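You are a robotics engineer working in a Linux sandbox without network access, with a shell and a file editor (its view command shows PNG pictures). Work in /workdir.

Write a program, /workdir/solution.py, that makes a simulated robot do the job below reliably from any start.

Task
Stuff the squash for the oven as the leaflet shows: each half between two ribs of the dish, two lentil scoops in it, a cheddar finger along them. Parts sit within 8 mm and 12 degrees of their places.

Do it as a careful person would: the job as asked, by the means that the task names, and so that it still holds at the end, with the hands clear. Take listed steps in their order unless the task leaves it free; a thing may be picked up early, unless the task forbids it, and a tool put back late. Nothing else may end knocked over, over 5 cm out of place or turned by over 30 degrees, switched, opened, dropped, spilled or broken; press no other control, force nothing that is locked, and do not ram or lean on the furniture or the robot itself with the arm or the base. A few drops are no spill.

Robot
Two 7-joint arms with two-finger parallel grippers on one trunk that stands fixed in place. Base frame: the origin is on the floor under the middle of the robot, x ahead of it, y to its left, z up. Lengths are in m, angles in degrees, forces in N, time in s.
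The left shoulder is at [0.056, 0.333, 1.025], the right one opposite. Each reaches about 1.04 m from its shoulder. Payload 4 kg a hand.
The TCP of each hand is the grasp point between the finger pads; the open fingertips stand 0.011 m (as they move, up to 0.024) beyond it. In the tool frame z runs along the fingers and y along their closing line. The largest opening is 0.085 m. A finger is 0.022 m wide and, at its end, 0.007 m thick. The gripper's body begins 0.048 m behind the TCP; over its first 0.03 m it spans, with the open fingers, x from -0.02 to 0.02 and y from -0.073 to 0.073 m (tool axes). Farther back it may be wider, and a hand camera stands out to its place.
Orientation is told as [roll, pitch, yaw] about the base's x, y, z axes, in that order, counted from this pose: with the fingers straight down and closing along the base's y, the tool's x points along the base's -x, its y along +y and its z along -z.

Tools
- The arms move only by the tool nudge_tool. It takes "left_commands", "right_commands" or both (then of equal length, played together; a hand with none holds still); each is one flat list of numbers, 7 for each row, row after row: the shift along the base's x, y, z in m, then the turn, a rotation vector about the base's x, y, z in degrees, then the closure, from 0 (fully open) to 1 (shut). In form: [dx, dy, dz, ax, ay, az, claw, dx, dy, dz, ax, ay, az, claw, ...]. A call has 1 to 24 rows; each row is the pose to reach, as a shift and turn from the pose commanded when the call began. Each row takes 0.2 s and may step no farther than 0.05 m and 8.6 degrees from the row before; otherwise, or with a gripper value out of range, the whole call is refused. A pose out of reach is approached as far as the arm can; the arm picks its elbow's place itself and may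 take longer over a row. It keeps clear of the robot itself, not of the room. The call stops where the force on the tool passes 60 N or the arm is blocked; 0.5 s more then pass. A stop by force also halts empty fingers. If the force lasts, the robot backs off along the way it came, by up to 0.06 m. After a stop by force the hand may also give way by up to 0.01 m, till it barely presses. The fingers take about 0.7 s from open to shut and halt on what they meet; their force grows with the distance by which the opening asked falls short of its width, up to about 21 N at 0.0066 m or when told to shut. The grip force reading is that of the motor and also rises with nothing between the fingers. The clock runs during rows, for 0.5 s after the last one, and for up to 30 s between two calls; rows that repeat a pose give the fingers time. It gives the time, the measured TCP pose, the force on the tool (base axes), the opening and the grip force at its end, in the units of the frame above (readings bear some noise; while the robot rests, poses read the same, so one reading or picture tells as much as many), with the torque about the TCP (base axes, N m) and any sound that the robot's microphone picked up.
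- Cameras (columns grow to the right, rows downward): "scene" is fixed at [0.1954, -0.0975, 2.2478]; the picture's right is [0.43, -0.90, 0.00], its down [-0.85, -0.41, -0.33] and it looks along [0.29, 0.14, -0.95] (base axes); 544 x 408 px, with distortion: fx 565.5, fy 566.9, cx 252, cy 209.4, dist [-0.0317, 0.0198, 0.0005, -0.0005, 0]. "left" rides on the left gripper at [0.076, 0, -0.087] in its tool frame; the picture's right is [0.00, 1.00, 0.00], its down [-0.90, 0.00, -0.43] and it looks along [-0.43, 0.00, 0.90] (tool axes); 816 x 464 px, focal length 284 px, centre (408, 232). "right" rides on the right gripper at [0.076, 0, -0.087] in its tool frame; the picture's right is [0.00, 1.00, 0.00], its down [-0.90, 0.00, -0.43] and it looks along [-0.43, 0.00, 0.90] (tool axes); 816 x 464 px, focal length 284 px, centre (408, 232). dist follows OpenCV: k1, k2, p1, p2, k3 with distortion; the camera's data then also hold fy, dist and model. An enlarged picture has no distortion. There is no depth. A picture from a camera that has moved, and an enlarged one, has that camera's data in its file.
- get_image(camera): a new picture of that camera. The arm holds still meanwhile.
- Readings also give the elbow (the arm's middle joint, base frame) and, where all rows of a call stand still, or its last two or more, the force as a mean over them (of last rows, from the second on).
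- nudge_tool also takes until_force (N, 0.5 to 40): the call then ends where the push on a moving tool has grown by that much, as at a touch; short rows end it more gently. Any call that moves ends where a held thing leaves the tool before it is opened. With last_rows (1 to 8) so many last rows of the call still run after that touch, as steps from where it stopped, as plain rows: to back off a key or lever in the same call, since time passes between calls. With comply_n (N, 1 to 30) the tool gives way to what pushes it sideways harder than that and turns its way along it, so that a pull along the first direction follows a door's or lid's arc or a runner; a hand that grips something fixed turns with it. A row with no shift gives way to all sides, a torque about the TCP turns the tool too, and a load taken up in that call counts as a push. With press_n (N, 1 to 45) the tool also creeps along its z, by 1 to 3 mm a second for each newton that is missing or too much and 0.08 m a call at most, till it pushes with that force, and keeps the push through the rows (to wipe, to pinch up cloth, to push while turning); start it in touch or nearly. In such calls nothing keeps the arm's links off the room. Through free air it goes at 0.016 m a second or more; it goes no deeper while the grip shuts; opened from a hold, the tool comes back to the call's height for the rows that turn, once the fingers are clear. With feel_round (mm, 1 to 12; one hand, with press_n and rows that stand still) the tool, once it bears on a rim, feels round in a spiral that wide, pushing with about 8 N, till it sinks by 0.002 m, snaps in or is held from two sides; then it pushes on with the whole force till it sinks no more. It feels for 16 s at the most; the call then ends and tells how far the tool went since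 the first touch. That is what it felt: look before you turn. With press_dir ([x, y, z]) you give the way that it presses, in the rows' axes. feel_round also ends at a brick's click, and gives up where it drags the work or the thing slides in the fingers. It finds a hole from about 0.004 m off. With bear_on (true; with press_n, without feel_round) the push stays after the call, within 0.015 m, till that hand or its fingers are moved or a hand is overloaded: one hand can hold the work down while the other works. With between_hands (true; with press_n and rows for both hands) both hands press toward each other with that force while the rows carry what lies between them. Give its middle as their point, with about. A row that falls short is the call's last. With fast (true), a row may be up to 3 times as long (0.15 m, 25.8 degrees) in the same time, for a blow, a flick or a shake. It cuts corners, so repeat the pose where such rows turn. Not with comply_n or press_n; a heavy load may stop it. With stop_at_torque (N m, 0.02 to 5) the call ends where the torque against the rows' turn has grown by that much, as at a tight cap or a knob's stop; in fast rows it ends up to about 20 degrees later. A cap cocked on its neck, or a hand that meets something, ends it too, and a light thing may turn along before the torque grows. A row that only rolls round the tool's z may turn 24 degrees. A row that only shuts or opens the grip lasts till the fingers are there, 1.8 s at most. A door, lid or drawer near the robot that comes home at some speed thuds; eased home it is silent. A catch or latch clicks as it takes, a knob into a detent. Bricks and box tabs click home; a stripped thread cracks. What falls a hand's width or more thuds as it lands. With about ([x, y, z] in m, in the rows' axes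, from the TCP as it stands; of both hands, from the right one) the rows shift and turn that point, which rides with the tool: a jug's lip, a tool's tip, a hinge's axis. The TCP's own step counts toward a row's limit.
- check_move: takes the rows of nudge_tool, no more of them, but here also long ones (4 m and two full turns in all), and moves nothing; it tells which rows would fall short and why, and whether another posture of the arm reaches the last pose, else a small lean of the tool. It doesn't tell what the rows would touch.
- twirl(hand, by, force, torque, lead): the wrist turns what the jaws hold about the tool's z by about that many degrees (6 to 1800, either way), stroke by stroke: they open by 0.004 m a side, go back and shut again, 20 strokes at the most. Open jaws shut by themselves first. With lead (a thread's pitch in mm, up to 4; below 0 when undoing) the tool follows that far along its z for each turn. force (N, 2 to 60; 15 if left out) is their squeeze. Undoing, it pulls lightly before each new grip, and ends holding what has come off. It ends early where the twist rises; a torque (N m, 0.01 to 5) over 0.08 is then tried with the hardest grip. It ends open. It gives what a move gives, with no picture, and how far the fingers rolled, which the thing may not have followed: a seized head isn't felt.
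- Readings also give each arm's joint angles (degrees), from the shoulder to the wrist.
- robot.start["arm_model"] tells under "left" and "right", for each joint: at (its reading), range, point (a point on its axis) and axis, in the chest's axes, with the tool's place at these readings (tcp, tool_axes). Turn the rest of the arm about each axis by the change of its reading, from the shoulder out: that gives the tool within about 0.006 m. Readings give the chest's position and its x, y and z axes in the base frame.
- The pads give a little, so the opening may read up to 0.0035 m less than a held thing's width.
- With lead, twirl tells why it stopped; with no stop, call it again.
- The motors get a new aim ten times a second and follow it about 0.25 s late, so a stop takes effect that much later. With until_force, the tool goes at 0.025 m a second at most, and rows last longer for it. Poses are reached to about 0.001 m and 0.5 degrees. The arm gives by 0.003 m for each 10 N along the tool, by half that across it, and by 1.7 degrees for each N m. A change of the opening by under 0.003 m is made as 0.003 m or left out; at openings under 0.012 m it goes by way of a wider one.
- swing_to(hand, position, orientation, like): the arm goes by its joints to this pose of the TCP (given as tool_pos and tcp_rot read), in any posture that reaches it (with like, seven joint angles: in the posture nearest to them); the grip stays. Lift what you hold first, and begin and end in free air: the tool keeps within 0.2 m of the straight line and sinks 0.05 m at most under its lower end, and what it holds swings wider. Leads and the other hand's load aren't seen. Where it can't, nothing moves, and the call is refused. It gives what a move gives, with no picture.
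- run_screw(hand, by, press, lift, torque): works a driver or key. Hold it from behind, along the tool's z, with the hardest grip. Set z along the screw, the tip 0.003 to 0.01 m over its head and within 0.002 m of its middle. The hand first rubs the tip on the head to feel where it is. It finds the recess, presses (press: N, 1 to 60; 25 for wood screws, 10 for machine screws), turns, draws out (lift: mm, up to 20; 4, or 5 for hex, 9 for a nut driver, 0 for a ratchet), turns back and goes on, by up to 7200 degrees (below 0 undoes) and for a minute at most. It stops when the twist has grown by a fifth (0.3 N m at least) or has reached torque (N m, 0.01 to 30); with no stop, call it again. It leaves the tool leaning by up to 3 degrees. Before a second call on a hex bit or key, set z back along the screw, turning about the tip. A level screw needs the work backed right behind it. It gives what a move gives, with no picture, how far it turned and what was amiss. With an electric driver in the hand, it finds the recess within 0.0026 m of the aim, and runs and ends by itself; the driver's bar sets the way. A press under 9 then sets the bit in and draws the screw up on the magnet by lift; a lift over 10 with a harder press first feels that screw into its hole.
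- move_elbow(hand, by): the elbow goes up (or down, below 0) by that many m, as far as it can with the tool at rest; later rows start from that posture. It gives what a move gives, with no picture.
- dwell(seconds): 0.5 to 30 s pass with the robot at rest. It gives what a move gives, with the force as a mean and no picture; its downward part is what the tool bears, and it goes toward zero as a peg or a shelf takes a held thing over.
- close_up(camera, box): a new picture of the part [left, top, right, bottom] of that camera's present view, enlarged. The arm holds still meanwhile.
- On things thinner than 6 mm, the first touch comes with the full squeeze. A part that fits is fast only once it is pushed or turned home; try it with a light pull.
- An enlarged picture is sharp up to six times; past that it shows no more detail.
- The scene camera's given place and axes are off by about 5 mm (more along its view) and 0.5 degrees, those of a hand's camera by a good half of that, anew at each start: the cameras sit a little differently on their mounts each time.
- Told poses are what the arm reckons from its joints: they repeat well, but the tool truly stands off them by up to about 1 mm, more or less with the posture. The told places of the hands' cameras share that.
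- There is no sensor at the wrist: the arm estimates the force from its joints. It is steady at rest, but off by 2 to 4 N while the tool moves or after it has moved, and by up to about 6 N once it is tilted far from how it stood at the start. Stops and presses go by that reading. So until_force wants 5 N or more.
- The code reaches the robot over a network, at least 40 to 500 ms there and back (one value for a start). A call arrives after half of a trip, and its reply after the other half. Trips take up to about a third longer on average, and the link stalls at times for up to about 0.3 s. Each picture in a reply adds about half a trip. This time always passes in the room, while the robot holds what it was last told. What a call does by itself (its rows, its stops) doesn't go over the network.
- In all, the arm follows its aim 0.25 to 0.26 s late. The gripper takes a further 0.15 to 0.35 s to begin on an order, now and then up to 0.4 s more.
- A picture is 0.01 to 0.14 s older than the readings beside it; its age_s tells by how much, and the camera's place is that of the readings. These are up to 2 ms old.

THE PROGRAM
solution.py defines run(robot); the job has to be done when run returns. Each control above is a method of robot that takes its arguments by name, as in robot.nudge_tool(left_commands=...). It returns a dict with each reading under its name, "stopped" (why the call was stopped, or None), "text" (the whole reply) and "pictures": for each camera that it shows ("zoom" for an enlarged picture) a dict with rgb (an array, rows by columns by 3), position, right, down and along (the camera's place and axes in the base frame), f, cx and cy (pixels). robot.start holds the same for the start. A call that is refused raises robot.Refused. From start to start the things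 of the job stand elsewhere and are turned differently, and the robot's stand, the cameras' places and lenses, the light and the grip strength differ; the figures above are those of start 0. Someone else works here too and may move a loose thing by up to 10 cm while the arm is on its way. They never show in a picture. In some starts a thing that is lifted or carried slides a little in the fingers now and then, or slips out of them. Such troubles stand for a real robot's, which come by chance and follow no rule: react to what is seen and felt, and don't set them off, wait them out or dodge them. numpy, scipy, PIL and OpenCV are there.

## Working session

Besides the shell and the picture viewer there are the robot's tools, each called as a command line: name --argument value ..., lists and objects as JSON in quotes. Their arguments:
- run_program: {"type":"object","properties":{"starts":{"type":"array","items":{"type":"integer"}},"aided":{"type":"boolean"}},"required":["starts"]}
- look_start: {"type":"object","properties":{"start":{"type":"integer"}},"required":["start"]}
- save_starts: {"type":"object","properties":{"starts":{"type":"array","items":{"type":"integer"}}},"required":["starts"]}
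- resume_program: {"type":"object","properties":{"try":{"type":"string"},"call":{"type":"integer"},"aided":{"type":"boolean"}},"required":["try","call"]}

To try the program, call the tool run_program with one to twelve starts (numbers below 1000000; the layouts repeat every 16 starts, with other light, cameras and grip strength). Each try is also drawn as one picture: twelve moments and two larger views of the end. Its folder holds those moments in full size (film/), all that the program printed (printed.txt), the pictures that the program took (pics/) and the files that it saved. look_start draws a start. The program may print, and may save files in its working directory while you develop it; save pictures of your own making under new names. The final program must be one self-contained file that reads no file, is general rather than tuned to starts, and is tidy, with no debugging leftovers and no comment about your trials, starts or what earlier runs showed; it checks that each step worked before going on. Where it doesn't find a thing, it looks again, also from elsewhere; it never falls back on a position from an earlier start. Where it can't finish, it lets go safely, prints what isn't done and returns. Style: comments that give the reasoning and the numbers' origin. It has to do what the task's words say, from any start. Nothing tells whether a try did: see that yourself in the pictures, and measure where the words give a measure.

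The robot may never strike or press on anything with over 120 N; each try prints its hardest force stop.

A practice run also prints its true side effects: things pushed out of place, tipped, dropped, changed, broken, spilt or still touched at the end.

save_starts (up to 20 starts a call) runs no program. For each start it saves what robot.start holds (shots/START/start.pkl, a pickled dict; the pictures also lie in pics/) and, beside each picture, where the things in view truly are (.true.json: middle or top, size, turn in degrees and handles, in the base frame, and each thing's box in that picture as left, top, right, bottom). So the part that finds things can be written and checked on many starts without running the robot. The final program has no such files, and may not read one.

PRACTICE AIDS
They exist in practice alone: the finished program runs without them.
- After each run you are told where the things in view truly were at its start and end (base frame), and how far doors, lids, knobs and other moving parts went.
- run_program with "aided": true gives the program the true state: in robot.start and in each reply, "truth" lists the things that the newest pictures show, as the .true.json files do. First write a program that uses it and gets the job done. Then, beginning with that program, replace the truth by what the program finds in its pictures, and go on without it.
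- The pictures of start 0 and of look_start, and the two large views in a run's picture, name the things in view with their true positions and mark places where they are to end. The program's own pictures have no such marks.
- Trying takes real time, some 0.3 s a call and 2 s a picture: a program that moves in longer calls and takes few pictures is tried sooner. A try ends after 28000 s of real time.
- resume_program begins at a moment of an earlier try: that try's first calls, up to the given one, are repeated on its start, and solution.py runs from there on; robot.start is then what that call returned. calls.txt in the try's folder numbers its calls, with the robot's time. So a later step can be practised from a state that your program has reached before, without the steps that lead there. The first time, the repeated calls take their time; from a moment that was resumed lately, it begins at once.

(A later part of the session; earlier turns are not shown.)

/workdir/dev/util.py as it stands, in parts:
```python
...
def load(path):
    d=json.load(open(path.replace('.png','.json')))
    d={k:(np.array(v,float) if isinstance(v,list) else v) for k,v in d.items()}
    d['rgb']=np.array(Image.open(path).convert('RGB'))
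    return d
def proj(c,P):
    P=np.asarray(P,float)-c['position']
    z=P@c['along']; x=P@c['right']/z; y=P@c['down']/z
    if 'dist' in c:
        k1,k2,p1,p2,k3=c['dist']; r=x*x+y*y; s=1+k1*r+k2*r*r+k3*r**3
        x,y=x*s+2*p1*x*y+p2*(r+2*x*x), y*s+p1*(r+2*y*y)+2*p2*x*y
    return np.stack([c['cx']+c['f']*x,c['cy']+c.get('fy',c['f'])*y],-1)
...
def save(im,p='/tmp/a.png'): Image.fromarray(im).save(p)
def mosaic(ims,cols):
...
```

View /tmp/a.png

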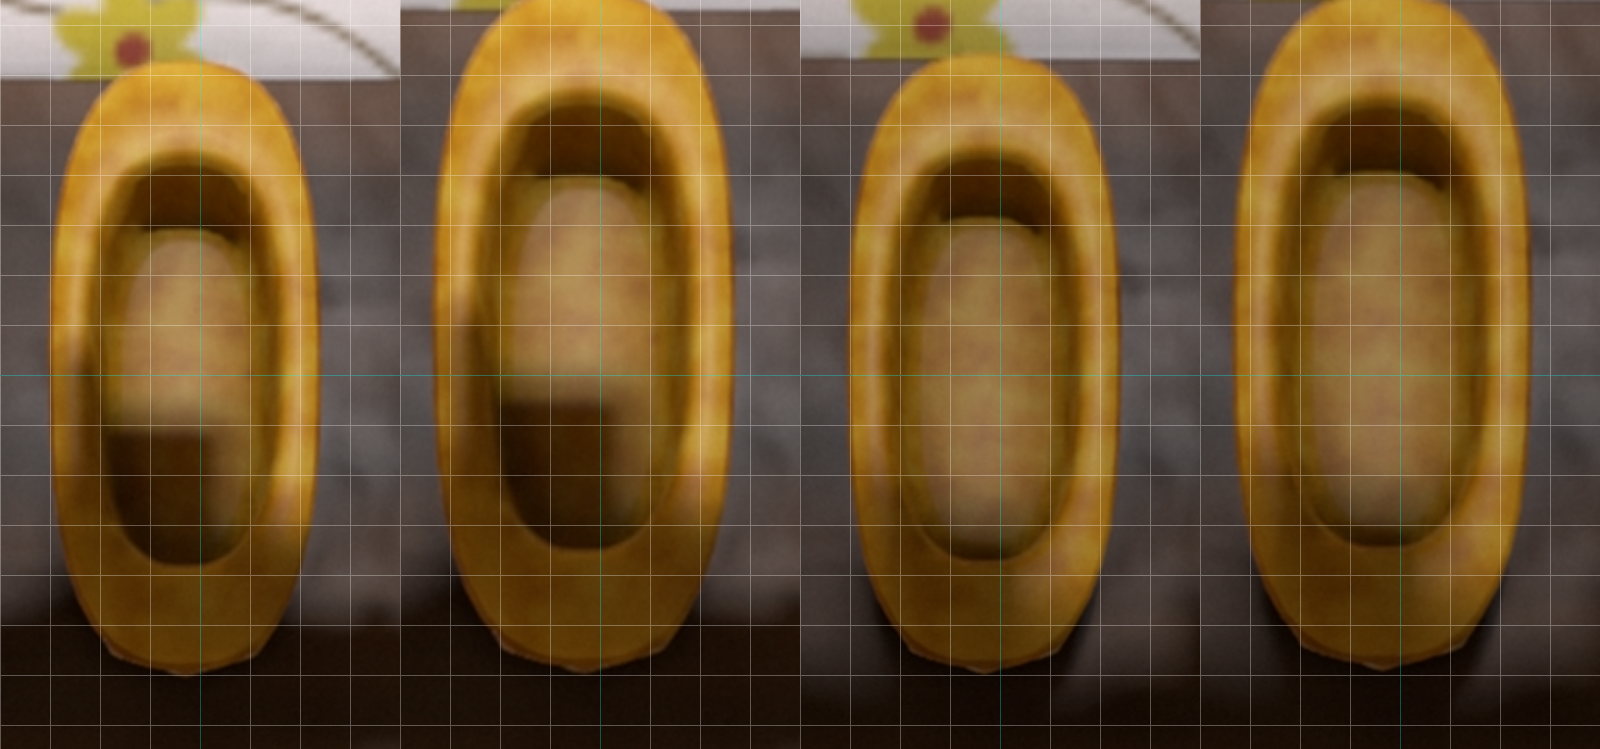

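View /tmp/b.png

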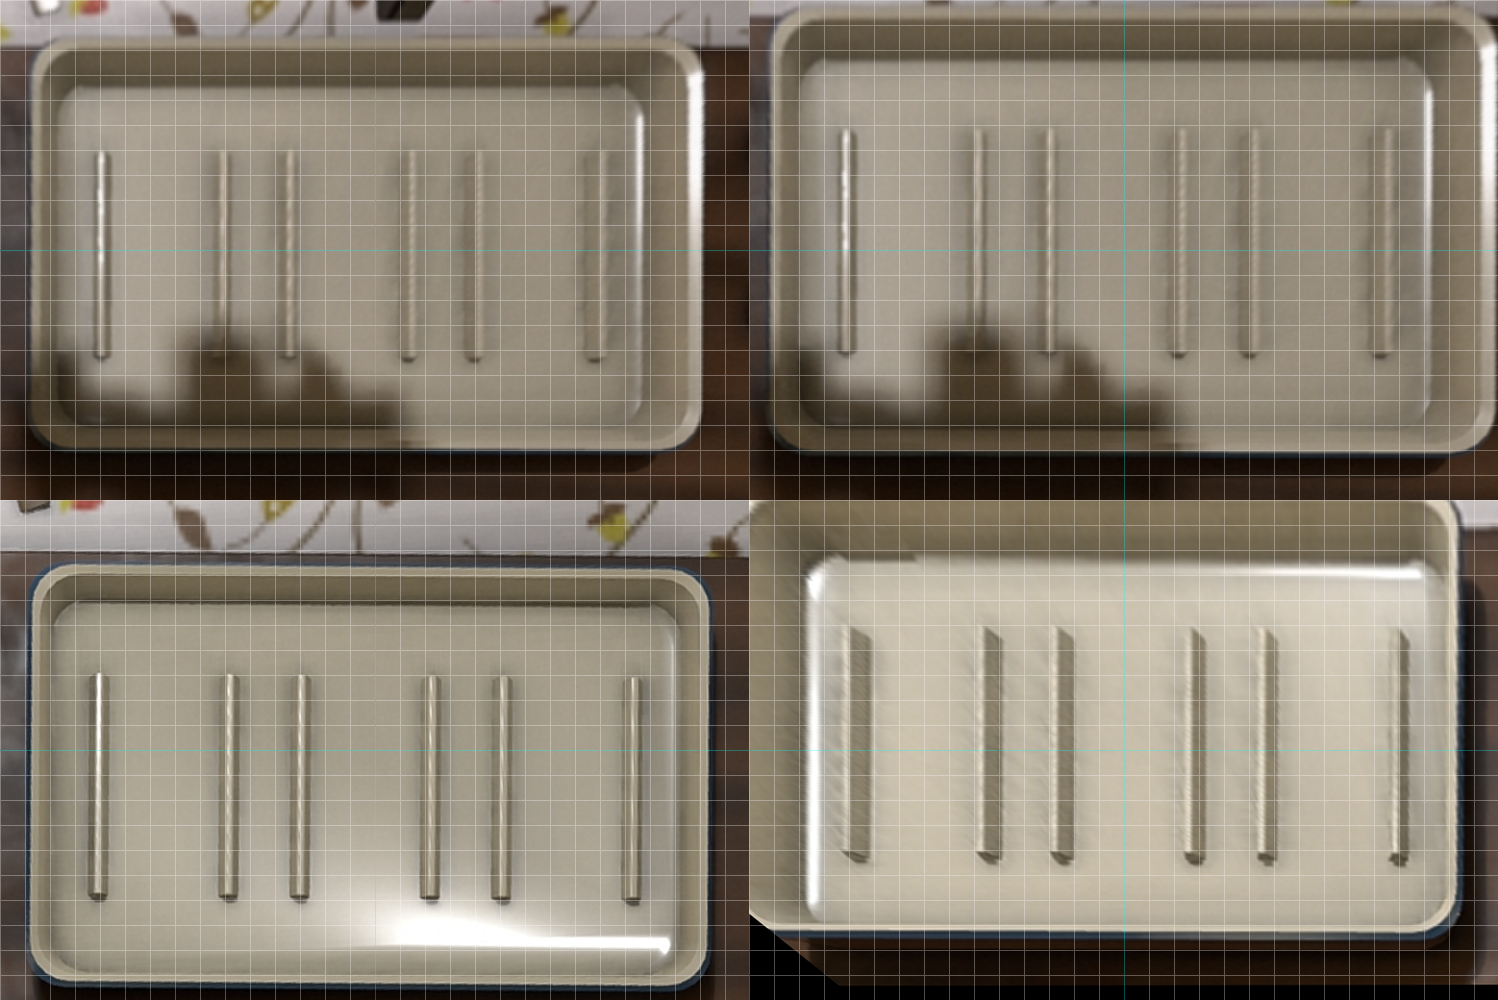

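```bash
cd /workdir && cat > dev/mot.py <<'EOF'
import numpy as np, pickle
from scipy.spatial.transform import Rotation as Rot
DOWN = Rot.from_matrix(np.diag([-1.0, 1.0, -1.0]))
def attitude(heading, lean):
    return Rot.from_euler('z', heading, degrees=True) * Rot.from_euler('y', -lean, degrees=True) * Rot.from_matrix(np.diag([1.0, -1.0, -1.0]))
def tip(gap):
    return 0.011 + np.sqrt(0.0575**2 - (0.037 - (0.085 - gap) / 2)**2) - 0.044
class Hand:
    def __init__(s, robot, side):
        s.robot, s.side = robot, side
        s.last = robot.start; s.sync(); s.claw = 0.0
    def sync(s):
        s.p = np.array(s.last[s.side + '_tool_pos'], float)
        s.R = Rot.from_euler('xyz', s.last[s.side + '_tcp_rot'], degrees=True) * DOWN
    def get(s, k): return s.last[s.side + '_' + k]
    def show(s, tag=''):
        print(tag, s.side, s.get('tool_pos'), s.get('tcp_rot'), 'F', s.get('wrist_force'), 'gap', s.get('finger_gap'), s.get('finger_force'), 'J', s.get('joint angles'), s.last['stopped'] or '', [(k,v) for k,v in s.last.items() if 'reach' in k or 'sound' in k or 'hear' in k])
    def move(s, p=None, R=None, claw=None, step=0.03, hold=1, **kw):
        p = s.p if p is None else np.array(p, float); R = s.R if R is None else R
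        if claw is not None: s.claw = claw
        d = p - s.p; rv = (R * s.R.inv()).as_rotvec(degrees=True)
        n = int(max(np.ceil(np.linalg.norm(d) / step), np.ceil(np.linalg.norm(rv) / 7), 1))
        fr = [i / n for i in range(1, n + 1)] + [1] * hold
        base = 0
        while fr:
            part, fr = fr[:24], fr[24:]
            rows = [float(x) for f in part for x in (*(d * (f - base)), *(rv * (f - base)), s.claw)]
            s.last = s.robot.nudge_tool(**{s.side + '_commands': rows}, **kw)
            base = part[-1]
            if s.last['stopped']:
                s.sync(); return False
        s.p, s.R = p, R
        return True
    def flip(s):
        j7 = s.get('joint angles')[6]
        ax = s.robot.start['arm_model'][s.side]['axis'][6][2]
        for _ in range(2):
            s.move(R=Rot.from_euler('z', -90 * np.sign(j7) * np.sign(ax), degrees=True) * s.R, hold=0)
    def gap(s, g, hold=2):
        s.move(claw=float(np.clip(1 - g / 0.085, 0, 1)), hold=hold)
def grasp_tcp(centre, low, R, lean, gap, along=0.0):
    """TCP so that the finger's lowest corner is at height low and the finger's axis passes through centre."""
    z = R.apply([0, 0, 1]); t = np.radians(lean)
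    tipz = low + 0.011 * np.sin(t)
    tp = np.array(centre) + z * (centre[2] - tipz) / np.cos(t)
    h = R.apply([1, 0, 0]); h[2] = 0; h /= np.linalg.norm(h)
    return tp - z * tip(gap) + h * along
EOF
cat > dev/e1.py <<'EOF'
def run(robot):
    out=[]
    def pic(h, box=None):
        r = robot.get_image(camera=h.side) if box is None else robot.close_up(camera=h.side, box=box)
        out.append(r); return r
    T = robot.get_image(camera='scene')['truth']
    T = T['things'] if isinstance(T, dict) else T
    L, R = Hand(robot,'left'), Hand(robot,'right')
    for h,sg in ((L,1),(R,-1)):
        h.flip(); h.show('flip')
        h.move([0.46,0.25*sg,1.05], attitude(0,30)); h.show('over'); pic(h)
    for g in (0.075,0.07,0.06,0.05,0.04,0.035,0.03,0.02,0.04,0.06,0.085):
        L.gap(g); print('gap',g,L.get('finger_gap'),L.get('finger_force'))
        if g in (0.07,0.03): pic(L)
    out.append(robot.close_up(camera='scene', box=[0,100,272,304]))
    sc = sorted([t['centre'] for t in T if 'scoop' in t['name']], key=lambda c:(round(c[0],2),-c[1]))
    print(sc)
    c = np.array(sc[0]); A = attitude(0,25)
    P = grasp_tcp(c, 0.764, A, 25, 0.032)
    R.move(P+[0,0,0.07], A, claw=0.4); R.show('hover'); pic(R)
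    R.move(P, step=0.01); R.show('down'); pic(R)
    for g in (0.037,0.034,0.031):
        R.gap(g); R.show('g %.4f'%g)
    R.move(P+[0,0,0.05], step=0.01); R.show('up'); r=pic(R); pic(R,[328,200,488,330])
    print([t for t in r['truth'] if 'scoop' in t['name']][:6])
    out.append(robot.close_up(camera='scene', box=[250,200,386,302]))
    R.move(P+[0,0,0.0005], step=0.01); R.gap(0.045); R.move(P+[0,0,0.08])
    c = np.array(sc[1]); P = grasp_tcp(c, 0.764, A, 25, 0.032)
    R.move(P+[0,0,0.07], A, claw=0.4); R.move(P, step=0.01); R.gap(0); R.show('hard')
    R.move(P+[0,0,0.05], step=0.01); R.show('up'); pic(R,[328,200,488,330])
    R.move(P+[0,0,0.0005], step=0.01); R.gap(0.045); R.move(P+[0,0,0.08]); pic(R)
    pickle.dump(out,open('out.pkl','wb'))
EOF
cat dev/mot.py dev/e1.py > solution.py
```

```text
(no output)
```

run_program --starts '[9]' --aided true

```text
start 9: the program ran to its end; ended at 69 s after 46 calls; force stops 0; side effects: none; picture: runs/004_start9/film.png
truly, at the start (base frame, m): hollow squash half middle [0.662, 0.405, 0.775], turned -90.0 degrees; lentil stuffing scoop middle [0.689, -0.152, 0.773], turned 116.0 degrees; lentil stuffing scoop middle [0.633, -0.157, 0.773], turned -67.0 degrees; cheddar finger middle [0.552, 0.375, 0.765], turned 0.0 degrees; hollow squash half middle [0.662, 0.322, 0.775], turned -90.0 degrees; lentil stuffing scoop middle [0.697, -0.215, 0.773], turned -90.0 degrees; lentil stuffing scoop middle [0.635, -0.21, 0.773], turned -7.0 degrees; cheddar finger middle [0.566, 0.244, 0.765], turned -10.0 degrees; hollow squash half middle [0.662, 0.239, 0.775], turned -90.0 degrees; lentil stuffing scoop middle [0.697, -0.285, 0.773], turned -90.0 degrees; lentil stuffing scoop middle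 [0.622, -0.285, 0.773], turned -90.0 degrees; cheddar finger middle [0.552, -0.215, 0.765], turned 0.0 degrees; ribbed oven dish middle [0.644, 0.05, 0.773], turned -90.0 degrees; walnut carving board middle [0.622, 0.05, 0.755], turned -90.0 degrees; squash leaflet middle [0.886, -0.144, 0.883], turned -91.0 degrees
truly, at the end (base frame, m): hollow squash half middle [0.662, 0.405, 0.775], turned -90.0 degrees; lentil stuffing scoop middle [0.689, -0.152, 0.773], turned 116.0 degrees; lentil stuffing scoop middle [0.633, -0.156, 0.773], turned -67.0 degrees; cheddar finger middle [0.552, 0.375, 0.765], turned 0.0 degrees; hollow squash half middle [0.662, 0.322, 0.775], turned -90.0 degrees; lentil stuffing scoop middle [0.697, -0.215, 0.773], turned -90.0 degrees; lentil stuffing scoop middle [0.635, -0.21, 0.773], turned -7.0 degrees; cheddar finger middle [0.566, 0.244, 0.765], turned -10.0 degrees; hollow squash half middle [0.662, 0.239, 0.775], turned -90.0 degrees; lentil stuffing scoop middle [0.697, -0.285, 0.773], turned -90.0 degrees; lentil stuffing scoop middle [0.622, -0.284, 0.773], turned -90.0 degrees; cheddar finger middle [0.552, -0.215, 0.765], turned 0.0 degrees; ribbed oven dish middle [0.644, 0.05, 0.773], turned -90.0 degrees; walnut carving board middle [0.622, 0.05, 0.755], turned -90.0 degrees; squash leaflet middle [0.886, -0.144, 0.883], turned -91.0 degrees
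 [0.2, 0.4, -1.2] gap 0.0852 0.1 J [22.5, -4.2, 4.4, 117.9, 14.9, 38.5, -27.5]  []
gap 0.075 0.0751 0.0
gap 0.07 0.0703 0.0
gap 0.06 0.0604 0.0
gap 0.05 0.0504 0.0
gap 0.04 0.0404 0.1
gap 0.035 0.0352 0.2
gap 0.03 0.03 0.1
gap 0.02 0.0199 0.0
gap 0.04 0.04 0.1
gap 0.06 0.06 0.1
gap 0.085 0.0852 0.1
[[0.622, -0.285, 0.773], [0.633, -0.157, 0.773], [0.635, -0.21, 0.773], [0.689, -0.152, 0.773], [0.697, -0.215, 0.773], [0.697, -0.285, 0.773]]
hover right [0.6141, -0.2852, 0.8596] [-0.2, 25.0, -180.0] F [-1.3, -1.1, 0.3] gap 0.0512 0.2 J [7.1, 32.1, 2.0, 108.0, 4.4, 15.1, -9.6]  []
down right [0.6137, -0.2852, 0.7898] [-0.2, 25.0, -180.0] F [1.7, -1.0, 0.0] gap 0.0512 0.1 J [8.0, 40.3, 3.2, 110.7, 4.3, 4.1, -10.1]  []
g 0.0370 right [0.6138, -0.2852, 0.7898] [-0.2, 25.0, -180.0] F [1.7, -1.0, -0.1] gap 0.0372 0.1 J [7.9, 40.3, 3.2, 110.7, 4.3, 4.1, -10.1]  []
g 0.0340 right [0.6138, -0.2852, 0.7898] [-0.2, 25.0, -180.0] F [1.7, -1.0, 0.1] gap 0.034 0.0 J [7.9, 40.3, 3.2, 110.7, 4.3, 4.1, -10.1]  []
g 0.0310 right [0.6138, -0.2853, 0.7899] [-0.1, 25.0, -180.0] F [1.0, -1.4, 0.1] gap 0.0316 0.6 J [7.9, 40.3, 3.2, 110.7, 4.3, 4.1, -10.1]  []
up right [0.6138, -0.2846, 0.8397] [-0.2, 25.0, -180.0] F [-2.1, -1.8, -1.4] gap 0.0316 0.5 J [7.5, 34.3, 2.5, 109.0, 4.3, 11.8, -9.7]  []
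[{'name': 'lentil stuffing scoop', 'centre': [0.689, -0.152, 0.773], 'size': [0.032, 0.032, 0.027], 'yaw': 116.0, 'tilt': 0, 'foot_top_z': [0.76, 0.787]}, {'name': 'lentil stuffing scoop', 'centre': [0.633, -0.157, 0.773], 'size': [0.032, 0.032, 0.027], 'yaw': -67.0, 'tilt': 0, 'foot_top_z': [0.76, 0.787]}, {'name': 'lentil stuffing scoop', 'centre': [0.697, -0.215, 0.773], 'size': [0.032, 0.032, 0.027], 'yaw': -90.0, 'tilt': 0, 'foot_top_z': [0.76, 0.787]}, {'name': 'lentil stuffing scoop', 'centre': [0.635, -0.21, 0.773], 'size': [0.032, 0.032, 0.027], 'yaw': -7.0, 'tilt': 0, 'foot_top_z': [0.76, 0.787]}, {'name': 'lentil stuffing scoop', 'centre': [0.697, -0.285, 0.773], 'size': [0.032, 0.032, 0.027], 'yaw': -90.0, 'tilt': 0, 'foot_top_z': [0.76, 0.787]}, {'name': 'lentil stuffing scoop', 'centre': [0.622, -0.284, 0.823], 'size': [0.032, 0.032, 0.027], 'yaw': -90.0, 'tilt': 0, 'foot_top_z': [0.81, 0.837]}]
hard right [0.6247, -0.1574, 0.7902] [-0.1, 25.0, -180.0] F [0.0, -0.3, 0.7] gap 0.0281 23.1 J [29.6, 43.7, 12.3, 102.6, 3.4, 11.1, -25.5]  []
up right [0.6253, -0.157, 0.8401] [-0.1, 25.0, -180.0] F [-0.8, -1.3, -2.6] gap 0.0281 23.3 J [29.6, 38.2, 12.3, 100.9, 3.7, 18.1, -24.7]  []
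```

```bash
cd /workdir && head -5 runs/004_start9/printed.txt; python3 -c "
import sys; sys.path.insert(0,'dev')
from util import *
o=pickle.load(open('runs/004_start9/out.pkl','rb'))
ims=[list(r['pictures'].values())[0]['rgb'] for r in o]
print(len(ims))
save(mosaic([ims[i] for i in (0,1,2,3,5,6)],2))
save(mosaic([ims[i] for i in (4,9,7,8,10,11)],2),'/tmp/b.png')
"
```

```text
flip left [0.4223, 0.1818, 1.0719] [0.0, -0.1, -179.9] F [-0.1, 0.4, -0.3] gap 0.0852 0.0 J [15.2, 11.7, -8.5, 88.7, 1.7, 79.9, -24.0]  []
over left [0.4596, 0.25, 1.0501] [0.0, 29.8, 180.0] F [-1.2, -0.8, 0.9] gap 0.0852 0.1 J [11.3, -3.9, -6.0, 117.5, 13.1, 38.4, -25.6]  []
flip right [0.5204, -0.1572, 1.0013] [-0.2, 0.0, 179.8] F [-0.4, 0.1, 0.6] gap 0.0852 0.1 J [21.8, 26.8, 2.3, 79.7, -1.2, 73.4, -19.6]  []
over right [0.4597, -0.2504, 1.0498] [0.0, 29.9, 179.9] F [0.2, 0.4, -1.2] gap 0.0852 0.1 J [22.5, -4.2, 4.4, 117.9, 14.9, 38.5, -27.5]  []
gap 0.075 0.0751 0.0
12
```

View /tmp/a.png

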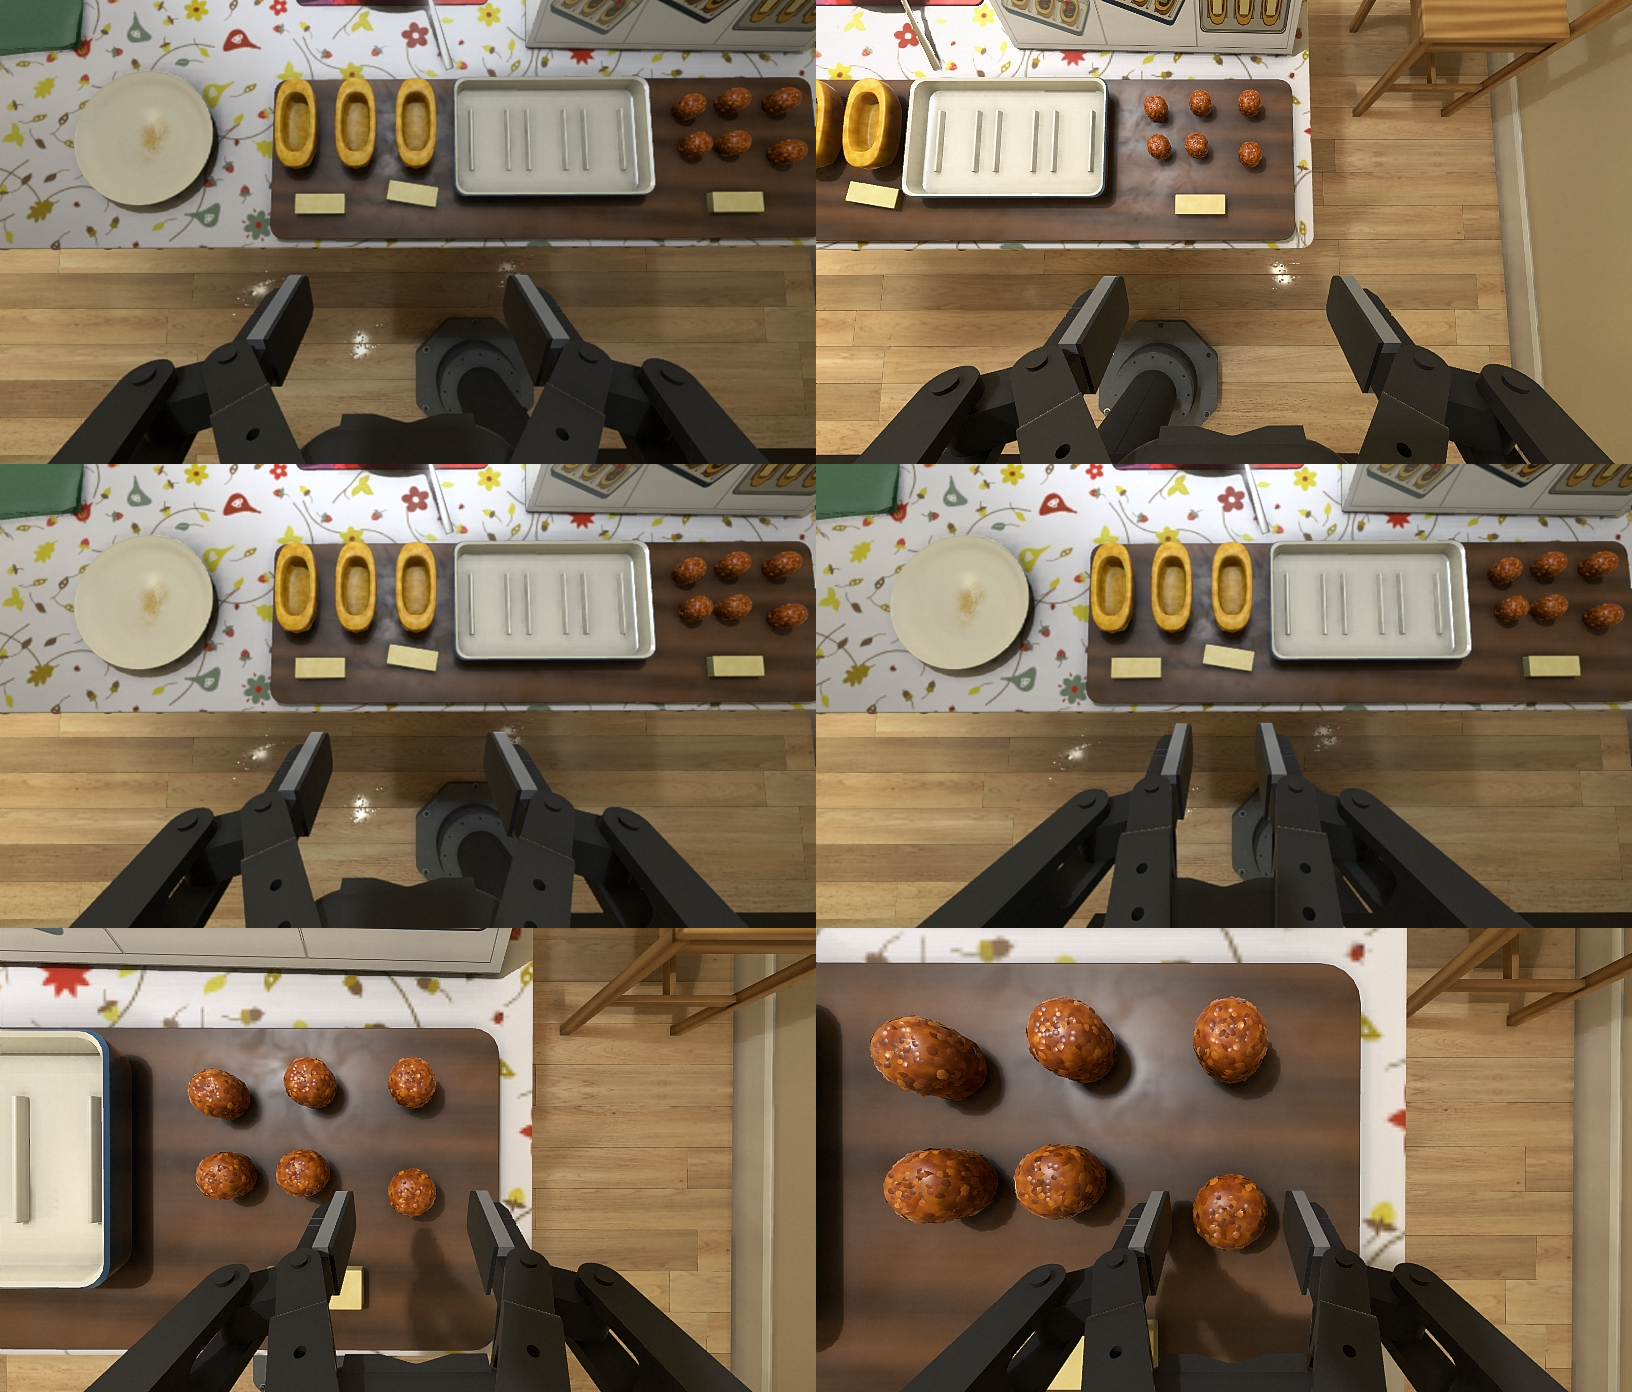

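View /tmp/b.png

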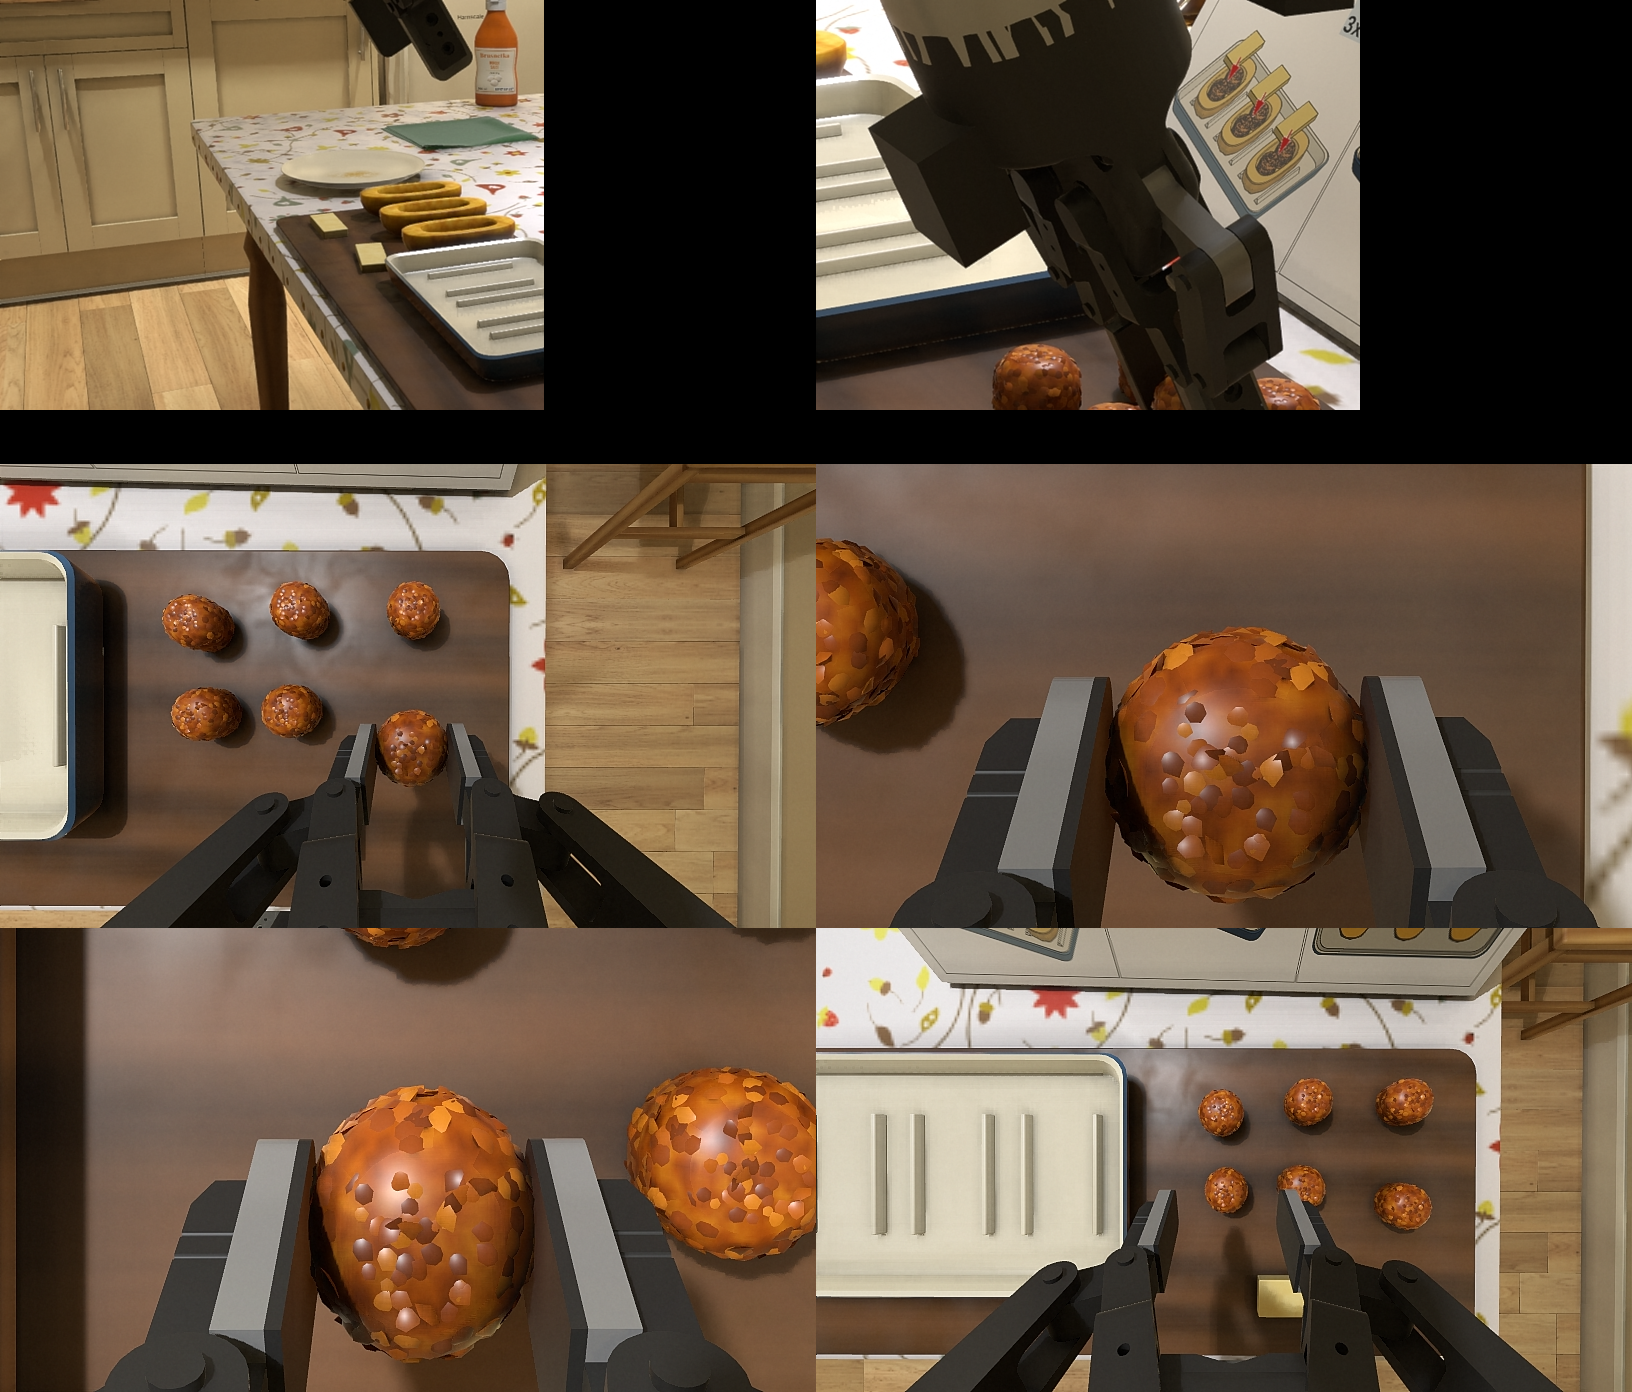

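```bash
cd /workdir && cat > dev/e2.py <<'EOF'
def run(robot):
    out=[]
    def pic(h, box=None):
        r = robot.get_image(camera=h.side) if box is None else robot.close_up(camera=h.side, box=box)
        out.append(r); return r
    def truth(r,k): return [(t['centre'],t['yaw'],t['tilt'],t['foot_top_z']) for t in r['truth'] if k in t['name']]
    T = robot.get_image(camera='scene')['truth']
    L, R = Hand(robot,'left'), Hand(robot,'right')
    R.move([0.53,-0.285,0.90], Rot.from_euler('y',-20,degrees=True)*DOWN)
    R.move([0.56,-0.285,0.81], Rot.from_euler('y',-50,degrees=True)*DOWN)
    pic(R,[340,150,476,290]); 
    R.move([0.46,-0.25,1.0], DOWN)
    L.move([0.45,0.35,1.0], DOWN, claw=0.6)
    out.append(robot.get_image(camera='scene'))
    for h,sg in ((L,1),(R,-1)):
        h.flip()
        h.move([0.46,0.4*sg,1.0], attitude(0,28), claw=0)
    dish=[t['centre'] for t in T if 'dish' in t['name']][0]
    lean=28; A=attitude(0,lean)
    sq = sorted([t['centre'] for t in T if 'half' in t['name']], key=lambda c:c[1])
    def sweep(h, gs, opn):
        for g in gs:
            h.gap(opn,1); h.gap(g,3); print('ask %.4f'%g, h.get('finger_gap'), h.get('finger_force'))
    for i,c in enumerate(sq):
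        P = grasp_tcp([c[0],c[1],0.783], 0.772, A, lean, 0.054)
        L.move(P+[0,0,0.06], A, claw=1-0.07/0.085)
        L.move(P, step=0.01)
        if i==0: sweep(L,[0.056,0.055,0.054,0.053,0.052,0.051,0.050],0.062)
        L.gap(0.062); L.gap(0.052,3); L.show('sq')
        L.move(P+[0,0,0.05], step=0.01)
        Q=P+[dish[0]-c[0], dish[1]+(i-1)*0.0825-c[1], 0.005]
        L.move(Q+[0,0,0.04], step=0.02); L.show('over'); r=pic(L)
        L.move(Q, step=0.006); L.gap(0.064); L.move(Q+[0,0,0.06], step=0.015); r=pic(L); print(truth(r,'half'))
    L.move([0.5,0.42,0.95])
    sc = sorted([t['centre'] for t in T if 'scoop' in t['name']], key=lambda c:(-c[1],c[0]))
    for i,c in enumerate(sc):
        P = grasp_tcp([c[0],c[1],0.771], 0.762, A, lean, 0.031)
        R.move(P+[0,0,0.06], A, claw=1-0.045/0.085)
        R.move(P, step=0.01)
        if i==0: sweep(R,[0.032,0.031,0.0305,0.030,0.0295,0.029],0.038)
        R.gap(0.038); R.gap(0.030,3); R.show('sc')
        R.move(P+[0,0,0.06], step=0.01)
        Q=P+[dish[0]+(0.017 if i%2==0 else -0.017)-c[0], dish[1]+(1-i//2)*0.0825-c[1], 0.797-0.762]
        R.move(Q+[0,0,0.025], step=0.02); R.show('over')
        if i<2: pic(R)
        R.move(Q, step=0.006); R.gap(0.038); R.move(Q+[0,0,0.06], step=0.015); r=pic(R); print([t for t in truth(r,'scoop') if t[3][0]>0.762])
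    R.move([0.5,-0.42,0.95])
    pickle.dump(out,open('out.pkl','wb'))
EOF
cat dev/mot.py dev/e2.py > solution.py
```

```text
(no output)
```

run_program --starts '[4]' --aided true

```text
start 4: the program ran to its end; ended at 273 s after 136 calls; force stops 0; side effects: none; picture: runs/005_start4/film.png
truly, at the start (base frame, m): hollow squash half middle [0.662, 0.405, 0.775], turned -90.0 degrees; lentil stuffing scoop middle [0.697, -0.145, 0.773], turned -90.0 degrees; lentil stuffing scoop middle [0.622, -0.145, 0.773], turned -90.0 degrees; cheddar finger middle [0.552, 0.375, 0.765], turned 0.0 degrees; hollow squash half middle [0.662, 0.322, 0.775], turned -90.0 degrees; lentil stuffing scoop middle [0.697, -0.215, 0.773], turned -90.0 degrees; lentil stuffing scoop middle [0.622, -0.215, 0.773], turned -90.0 degrees; cheddar finger middle [0.552, 0.26, 0.765], turned 0.0 degrees; hollow squash half middle [0.662, 0.239, 0.775], turned -90.0 degrees; lentil stuffing scoop middle [0.697, -0.285, 0.773], turned -90.0 degrees; lentil stuffing scoop middle [0.622, -0.285, 0.773], turned -90.0 degrees; cheddar finger middle [0.532, -0.224, 0.765], turned -67.0 degrees; walnut carving board middle [0.622, 0.05, 0.755], turned -90.0 degrees; ribbed oven dish middle [0.644, 0.05, 0.773], turned -90.0 degrees; dinner fork middle [0.855, 0.217, 0.772], turned 19.0 degrees
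truly, at the end (base frame, m): hollow squash half middle [0.645, 0.133, 0.78], turned -90.0 degrees; lentil stuffing scoop middle [0.627, 0.133, 0.79], turned -90.0 degrees; lentil stuffing scoop middle [0.661, 0.133, 0.79], turned -90.0 degrees; cheddar finger middle [0.552, 0.375, 0.765], turned 0.0 degrees; hollow squash half middle [0.645, 0.05, 0.78], turned -90.0 degrees; lentil stuffing scoop middle [0.627, 0.05, 0.79], turned -90.0 degrees; lentil stuffing scoop middle [0.661, 0.053, 0.79], turned -90.0 degrees; cheddar finger middle [0.552, 0.26, 0.765], turned 0.0 degrees; hollow squash half middle [0.643, -0.032, 0.78], turned -90.0 degrees; lentil stuffing scoop middle [0.627, -0.032, 0.79], turned -90.0 degrees; lentil stuffing scoop middle [0.661, -0.033, 0.79], turned -90.0 degrees; cheddar finger middle [0.532, -0.224, 0.765], turned -67.0 degrees; cream side plate middle [0.698, 0.611, 0.76], turned 8.0 degrees; walnut carving board middle [0.622, 0.05, 0.755], turned -90.0 degrees; ribbed oven dish middle [0.644, 0.05, 0.773], turned -90.0 degrees; dinner fork middle [0.855, 0.217, 0.772], turned 19.0 degrees
 0.0312 2.1 J [55.1, 58.8, 22.7, 56.7, 0.7, 46.6, -46.7]  []
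[([0.661, 0.133, 0.79], -90.0, 0, [0.777, 0.804])]
sc right [0.6875, -0.145, 0.7881] [0.0, 27.9, 180.0] F [-0.1, 0.3, -1.8] gap 0.0312 2.4 J [28.8, 48.9, 13.2, 91.9, 1.4, 13.9, -23.7]  []
over right [0.6183, 0.1322, 0.8481] [0.0, 27.9, 180.0] F [-2.0, -0.4, -0.4] gap 0.0312 2.4 J [59.1, 55.7, 24.5, 64.1, 0.6, 43.3, -48.6]  []
[([0.627, 0.133, 0.79], -90.0, 0, [0.777, 0.804]), ([0.661, 0.133, 0.79], -90.0, 0, [0.777, 0.804])]
sc right [0.6128, -0.2149, 0.7881] [0.0, 27.9, 180.0] F [-2.0, -1.0, -1.2] gap 0.0312 2.5 J [23.6, 41.6, 11.6, 111.3, 4.4, 0.8, -21.1]  []
over right [0.6516, 0.0499, 0.8478] [0.1, 27.8, 180.0] F [-1.3, 0.7, -0.7] gap 0.0312 2.4 J [51.8, 51.4, 22.7, 73.5, 0.3, 35.5, -40.9]  []
[([0.627, 0.133, 0.79], -90.0, 0, [0.777, 0.804]), ([0.661, 0.133, 0.79], -90.0, 0, [0.777, 0.804]), ([0.661, 0.053, 0.79], -90.0, 0, [0.777, 0.804])]
sc right [0.688, -0.2153, 0.7879] [0.0, 27.8, 180.0] F [-2.5, 1.2, 0.7] gap 0.0312 2.2 J [18.9, 47.0, 9.0, 96.2, 0.6, 10.1, -14.9]  []
over right [0.6176, 0.0498, 0.8478] [0.1, 27.8, 180.0] F [-2.3, -0.5, 0.2] gap 0.0312 2.7 J [56.2, 48.9, 25.3, 80.1, -0.6, 32.6, -42.2]  []
[([0.627, 0.133, 0.79], -90.0, 0, [0.777, 0.804]), ([0.661, 0.133, 0.79], -90.0, 0, [0.777, 0.804]), ([0.627, 0.05, 0.79], -90.0, 0, [0.777, 0.804]), ([0.661, 0.053, 0.79], -90.0, 0, [0.777, 0.804])]
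sc right [0.6128, -0.2851, 0.7883] [0.0, 27.8, 180.0] F [-1.6, 0.6, -0.9] gap 0.0312 2.7 J [9.6, 40.5, 5.0, 113.7, 3.5, -1.7, -10.2]  []
over right [0.6518, -0.0322, 0.8477] [0.1, 27.8, 180.0] F [-2.5, 2.2, -0.8] gap 0.0312 2.2 J [46.3, 46.0, 22.1, 85.7, -1.2, 26.9, -32.9]  []
[([0.627, 0.133, 0.79], -90.0, 0, [0.777, 0.804]), ([0.661, 0.133, 0.79], -90.0, 0, [0.777, 0.804]), ([0.627, 0.05, 0.79], -90.0, 0, [0.777, 0.804]), ([0.661, 0.053, 0.79], -90.0, 0, [0.777, 0.804]), ([0.661, -0.033, 0.79], -90.0, 0, [0.777, 0.804])]
sc right [0.6874, -0.2853, 0.788] [0.1, 27.8, 180.0] F [-1.5, -1.3, 0.1] gap 0.0312 2.7 J [7.7, 45.9, 4.0, 98.6, -1.0, 8.0, -4.8]  []
over right [0.6177, -0.0324, 0.848] [0.1, 27.8, 180.0] F [-2.1, -0.4, -0.5] gap 0.0312 2.4 J [51.0, 43.5, 25.1, 92.1, -2.8, 24.0, -33.4]  []
[([0.627, 0.133, 0.79], -90.0, 0, [0.777, 0.804]), ([0.661, 0.133, 0.79], -90.0, 0, [0.777, 0.804]), ([0.627, 0.05, 0.79], -90.0, 0, [0.777, 0.804]), ([0.661, 0.053, 0.79], -90.0, 0, [0.777, 0.804]), ([0.627, -0.032, 0.79], -90.0, 0, [0.777, 0.804]), ([0.661, -0.033, 0.79], -90.0, 0, [0.777, 0.804])]
```

```bash
cd /workdir && grep -E "^ask|^sq" runs/005_start4/printed.txt | cut -c1-110;  grep -E "^\[" runs/005_start4/printed.txt | sed -n 3p; python3 -c "
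import sys; sys.path.insert(0,'dev')
from util import *
o=pickle.load(open('runs/005_start4/out.pkl','rb'))
cs=[list(r['pictures'].values())[0] for r in o]
ims=[c['rgb'] for c in cs]
print(len(ims))
# side rectification
def side(c,origin,u,v,w,h,res,grid=0.01):
    a=(np.arange(int(w/res))*res-w/2); b=h/2-np.arange(int(h/res))*res
    B,A=np.meshgrid(b,a,indexing='ij')
    P=np.array(origin)+A[...,None]*np.array(u)+B[...,None]*np.array(v)
    uv=(proj(c,P)-0.5).astype(np.float32)
    im=cv2.remap(c['rgb'],uv[...,0],uv[...,1],cv2.INTER_CUBIC); o=im.copy()
    for k in range(-40,41):
        col=(0,255,255) if k==0 else (255,255,255)
        r=int(round((h/2+k*grid)/res)); cc=int(round((w/2+k*grid)/res))
        cv2.line(o,(0,r),(im.shape[1],r),col,1); cv2.line(o,(cc,0),(cc,im.shape[0]),col,1)
    return cv2.addWeighted(im,0.75,o,0.25,0)
print(cs[0]['position'])
save(mosaic([ims[0][::-1,::-1],side(cs[1],[0.45,0.35,1.08],[-1,0,0],[0,0,1],0.32,0.23,0.0005,0.02),ims[4],ims[7],ims[10],ims[-1]],2))
"
```

```text
ask 0.0560 0.056 0.2
ask 0.0550 0.056 2.4
ask 0.0540 0.056 4.8
ask 0.0530 0.056 5.8
ask 0.0520 0.056 10.6
ask 0.0510 0.056 13.4
ask 0.0500 0.056 16.5
sq left [0.6554, 0.2393, 0.795] [0.1, 28.0, -180.0] F [0.9, 1.7, 2.2] gap 0.056 8.4 J [14.5, 43.1, 4.9, 103.9,
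sq left [0.6552, 0.3216, 0.7954] [0.1, 27.9, -180.0] F [1.1, 2.0, 1.6] gap 0.056 10.5 J [-0.4, 42.5, -1.8, 105
sq left [0.6553, 0.4051, 0.7954] [0.0, 27.9, 180.0] F [0.4, 1.1, 0.9] gap 0.056 11.1 J [-16.1, 43.6, -9.7, 104
ask 0.0320 0.0325 0.2
ask 0.0310 0.0315 0.9
ask 0.0305 0.0312 1.5
ask 0.0300 0.0312 1.9
ask 0.0295 0.0312 2.4
ask 0.0290 0.0307 3.9
[([0.645, 0.133, 0.78], -90.0, 0, [0.765, 0.796]), ([0.645, 0.051, 0.78], -90.0, 0, [0.765, 0.796]), ([0.643, -0.032, 0.78], -90.0, 0, [0.765, 0.796])]
16
[ 0.4437 -0.285   0.8067]
```

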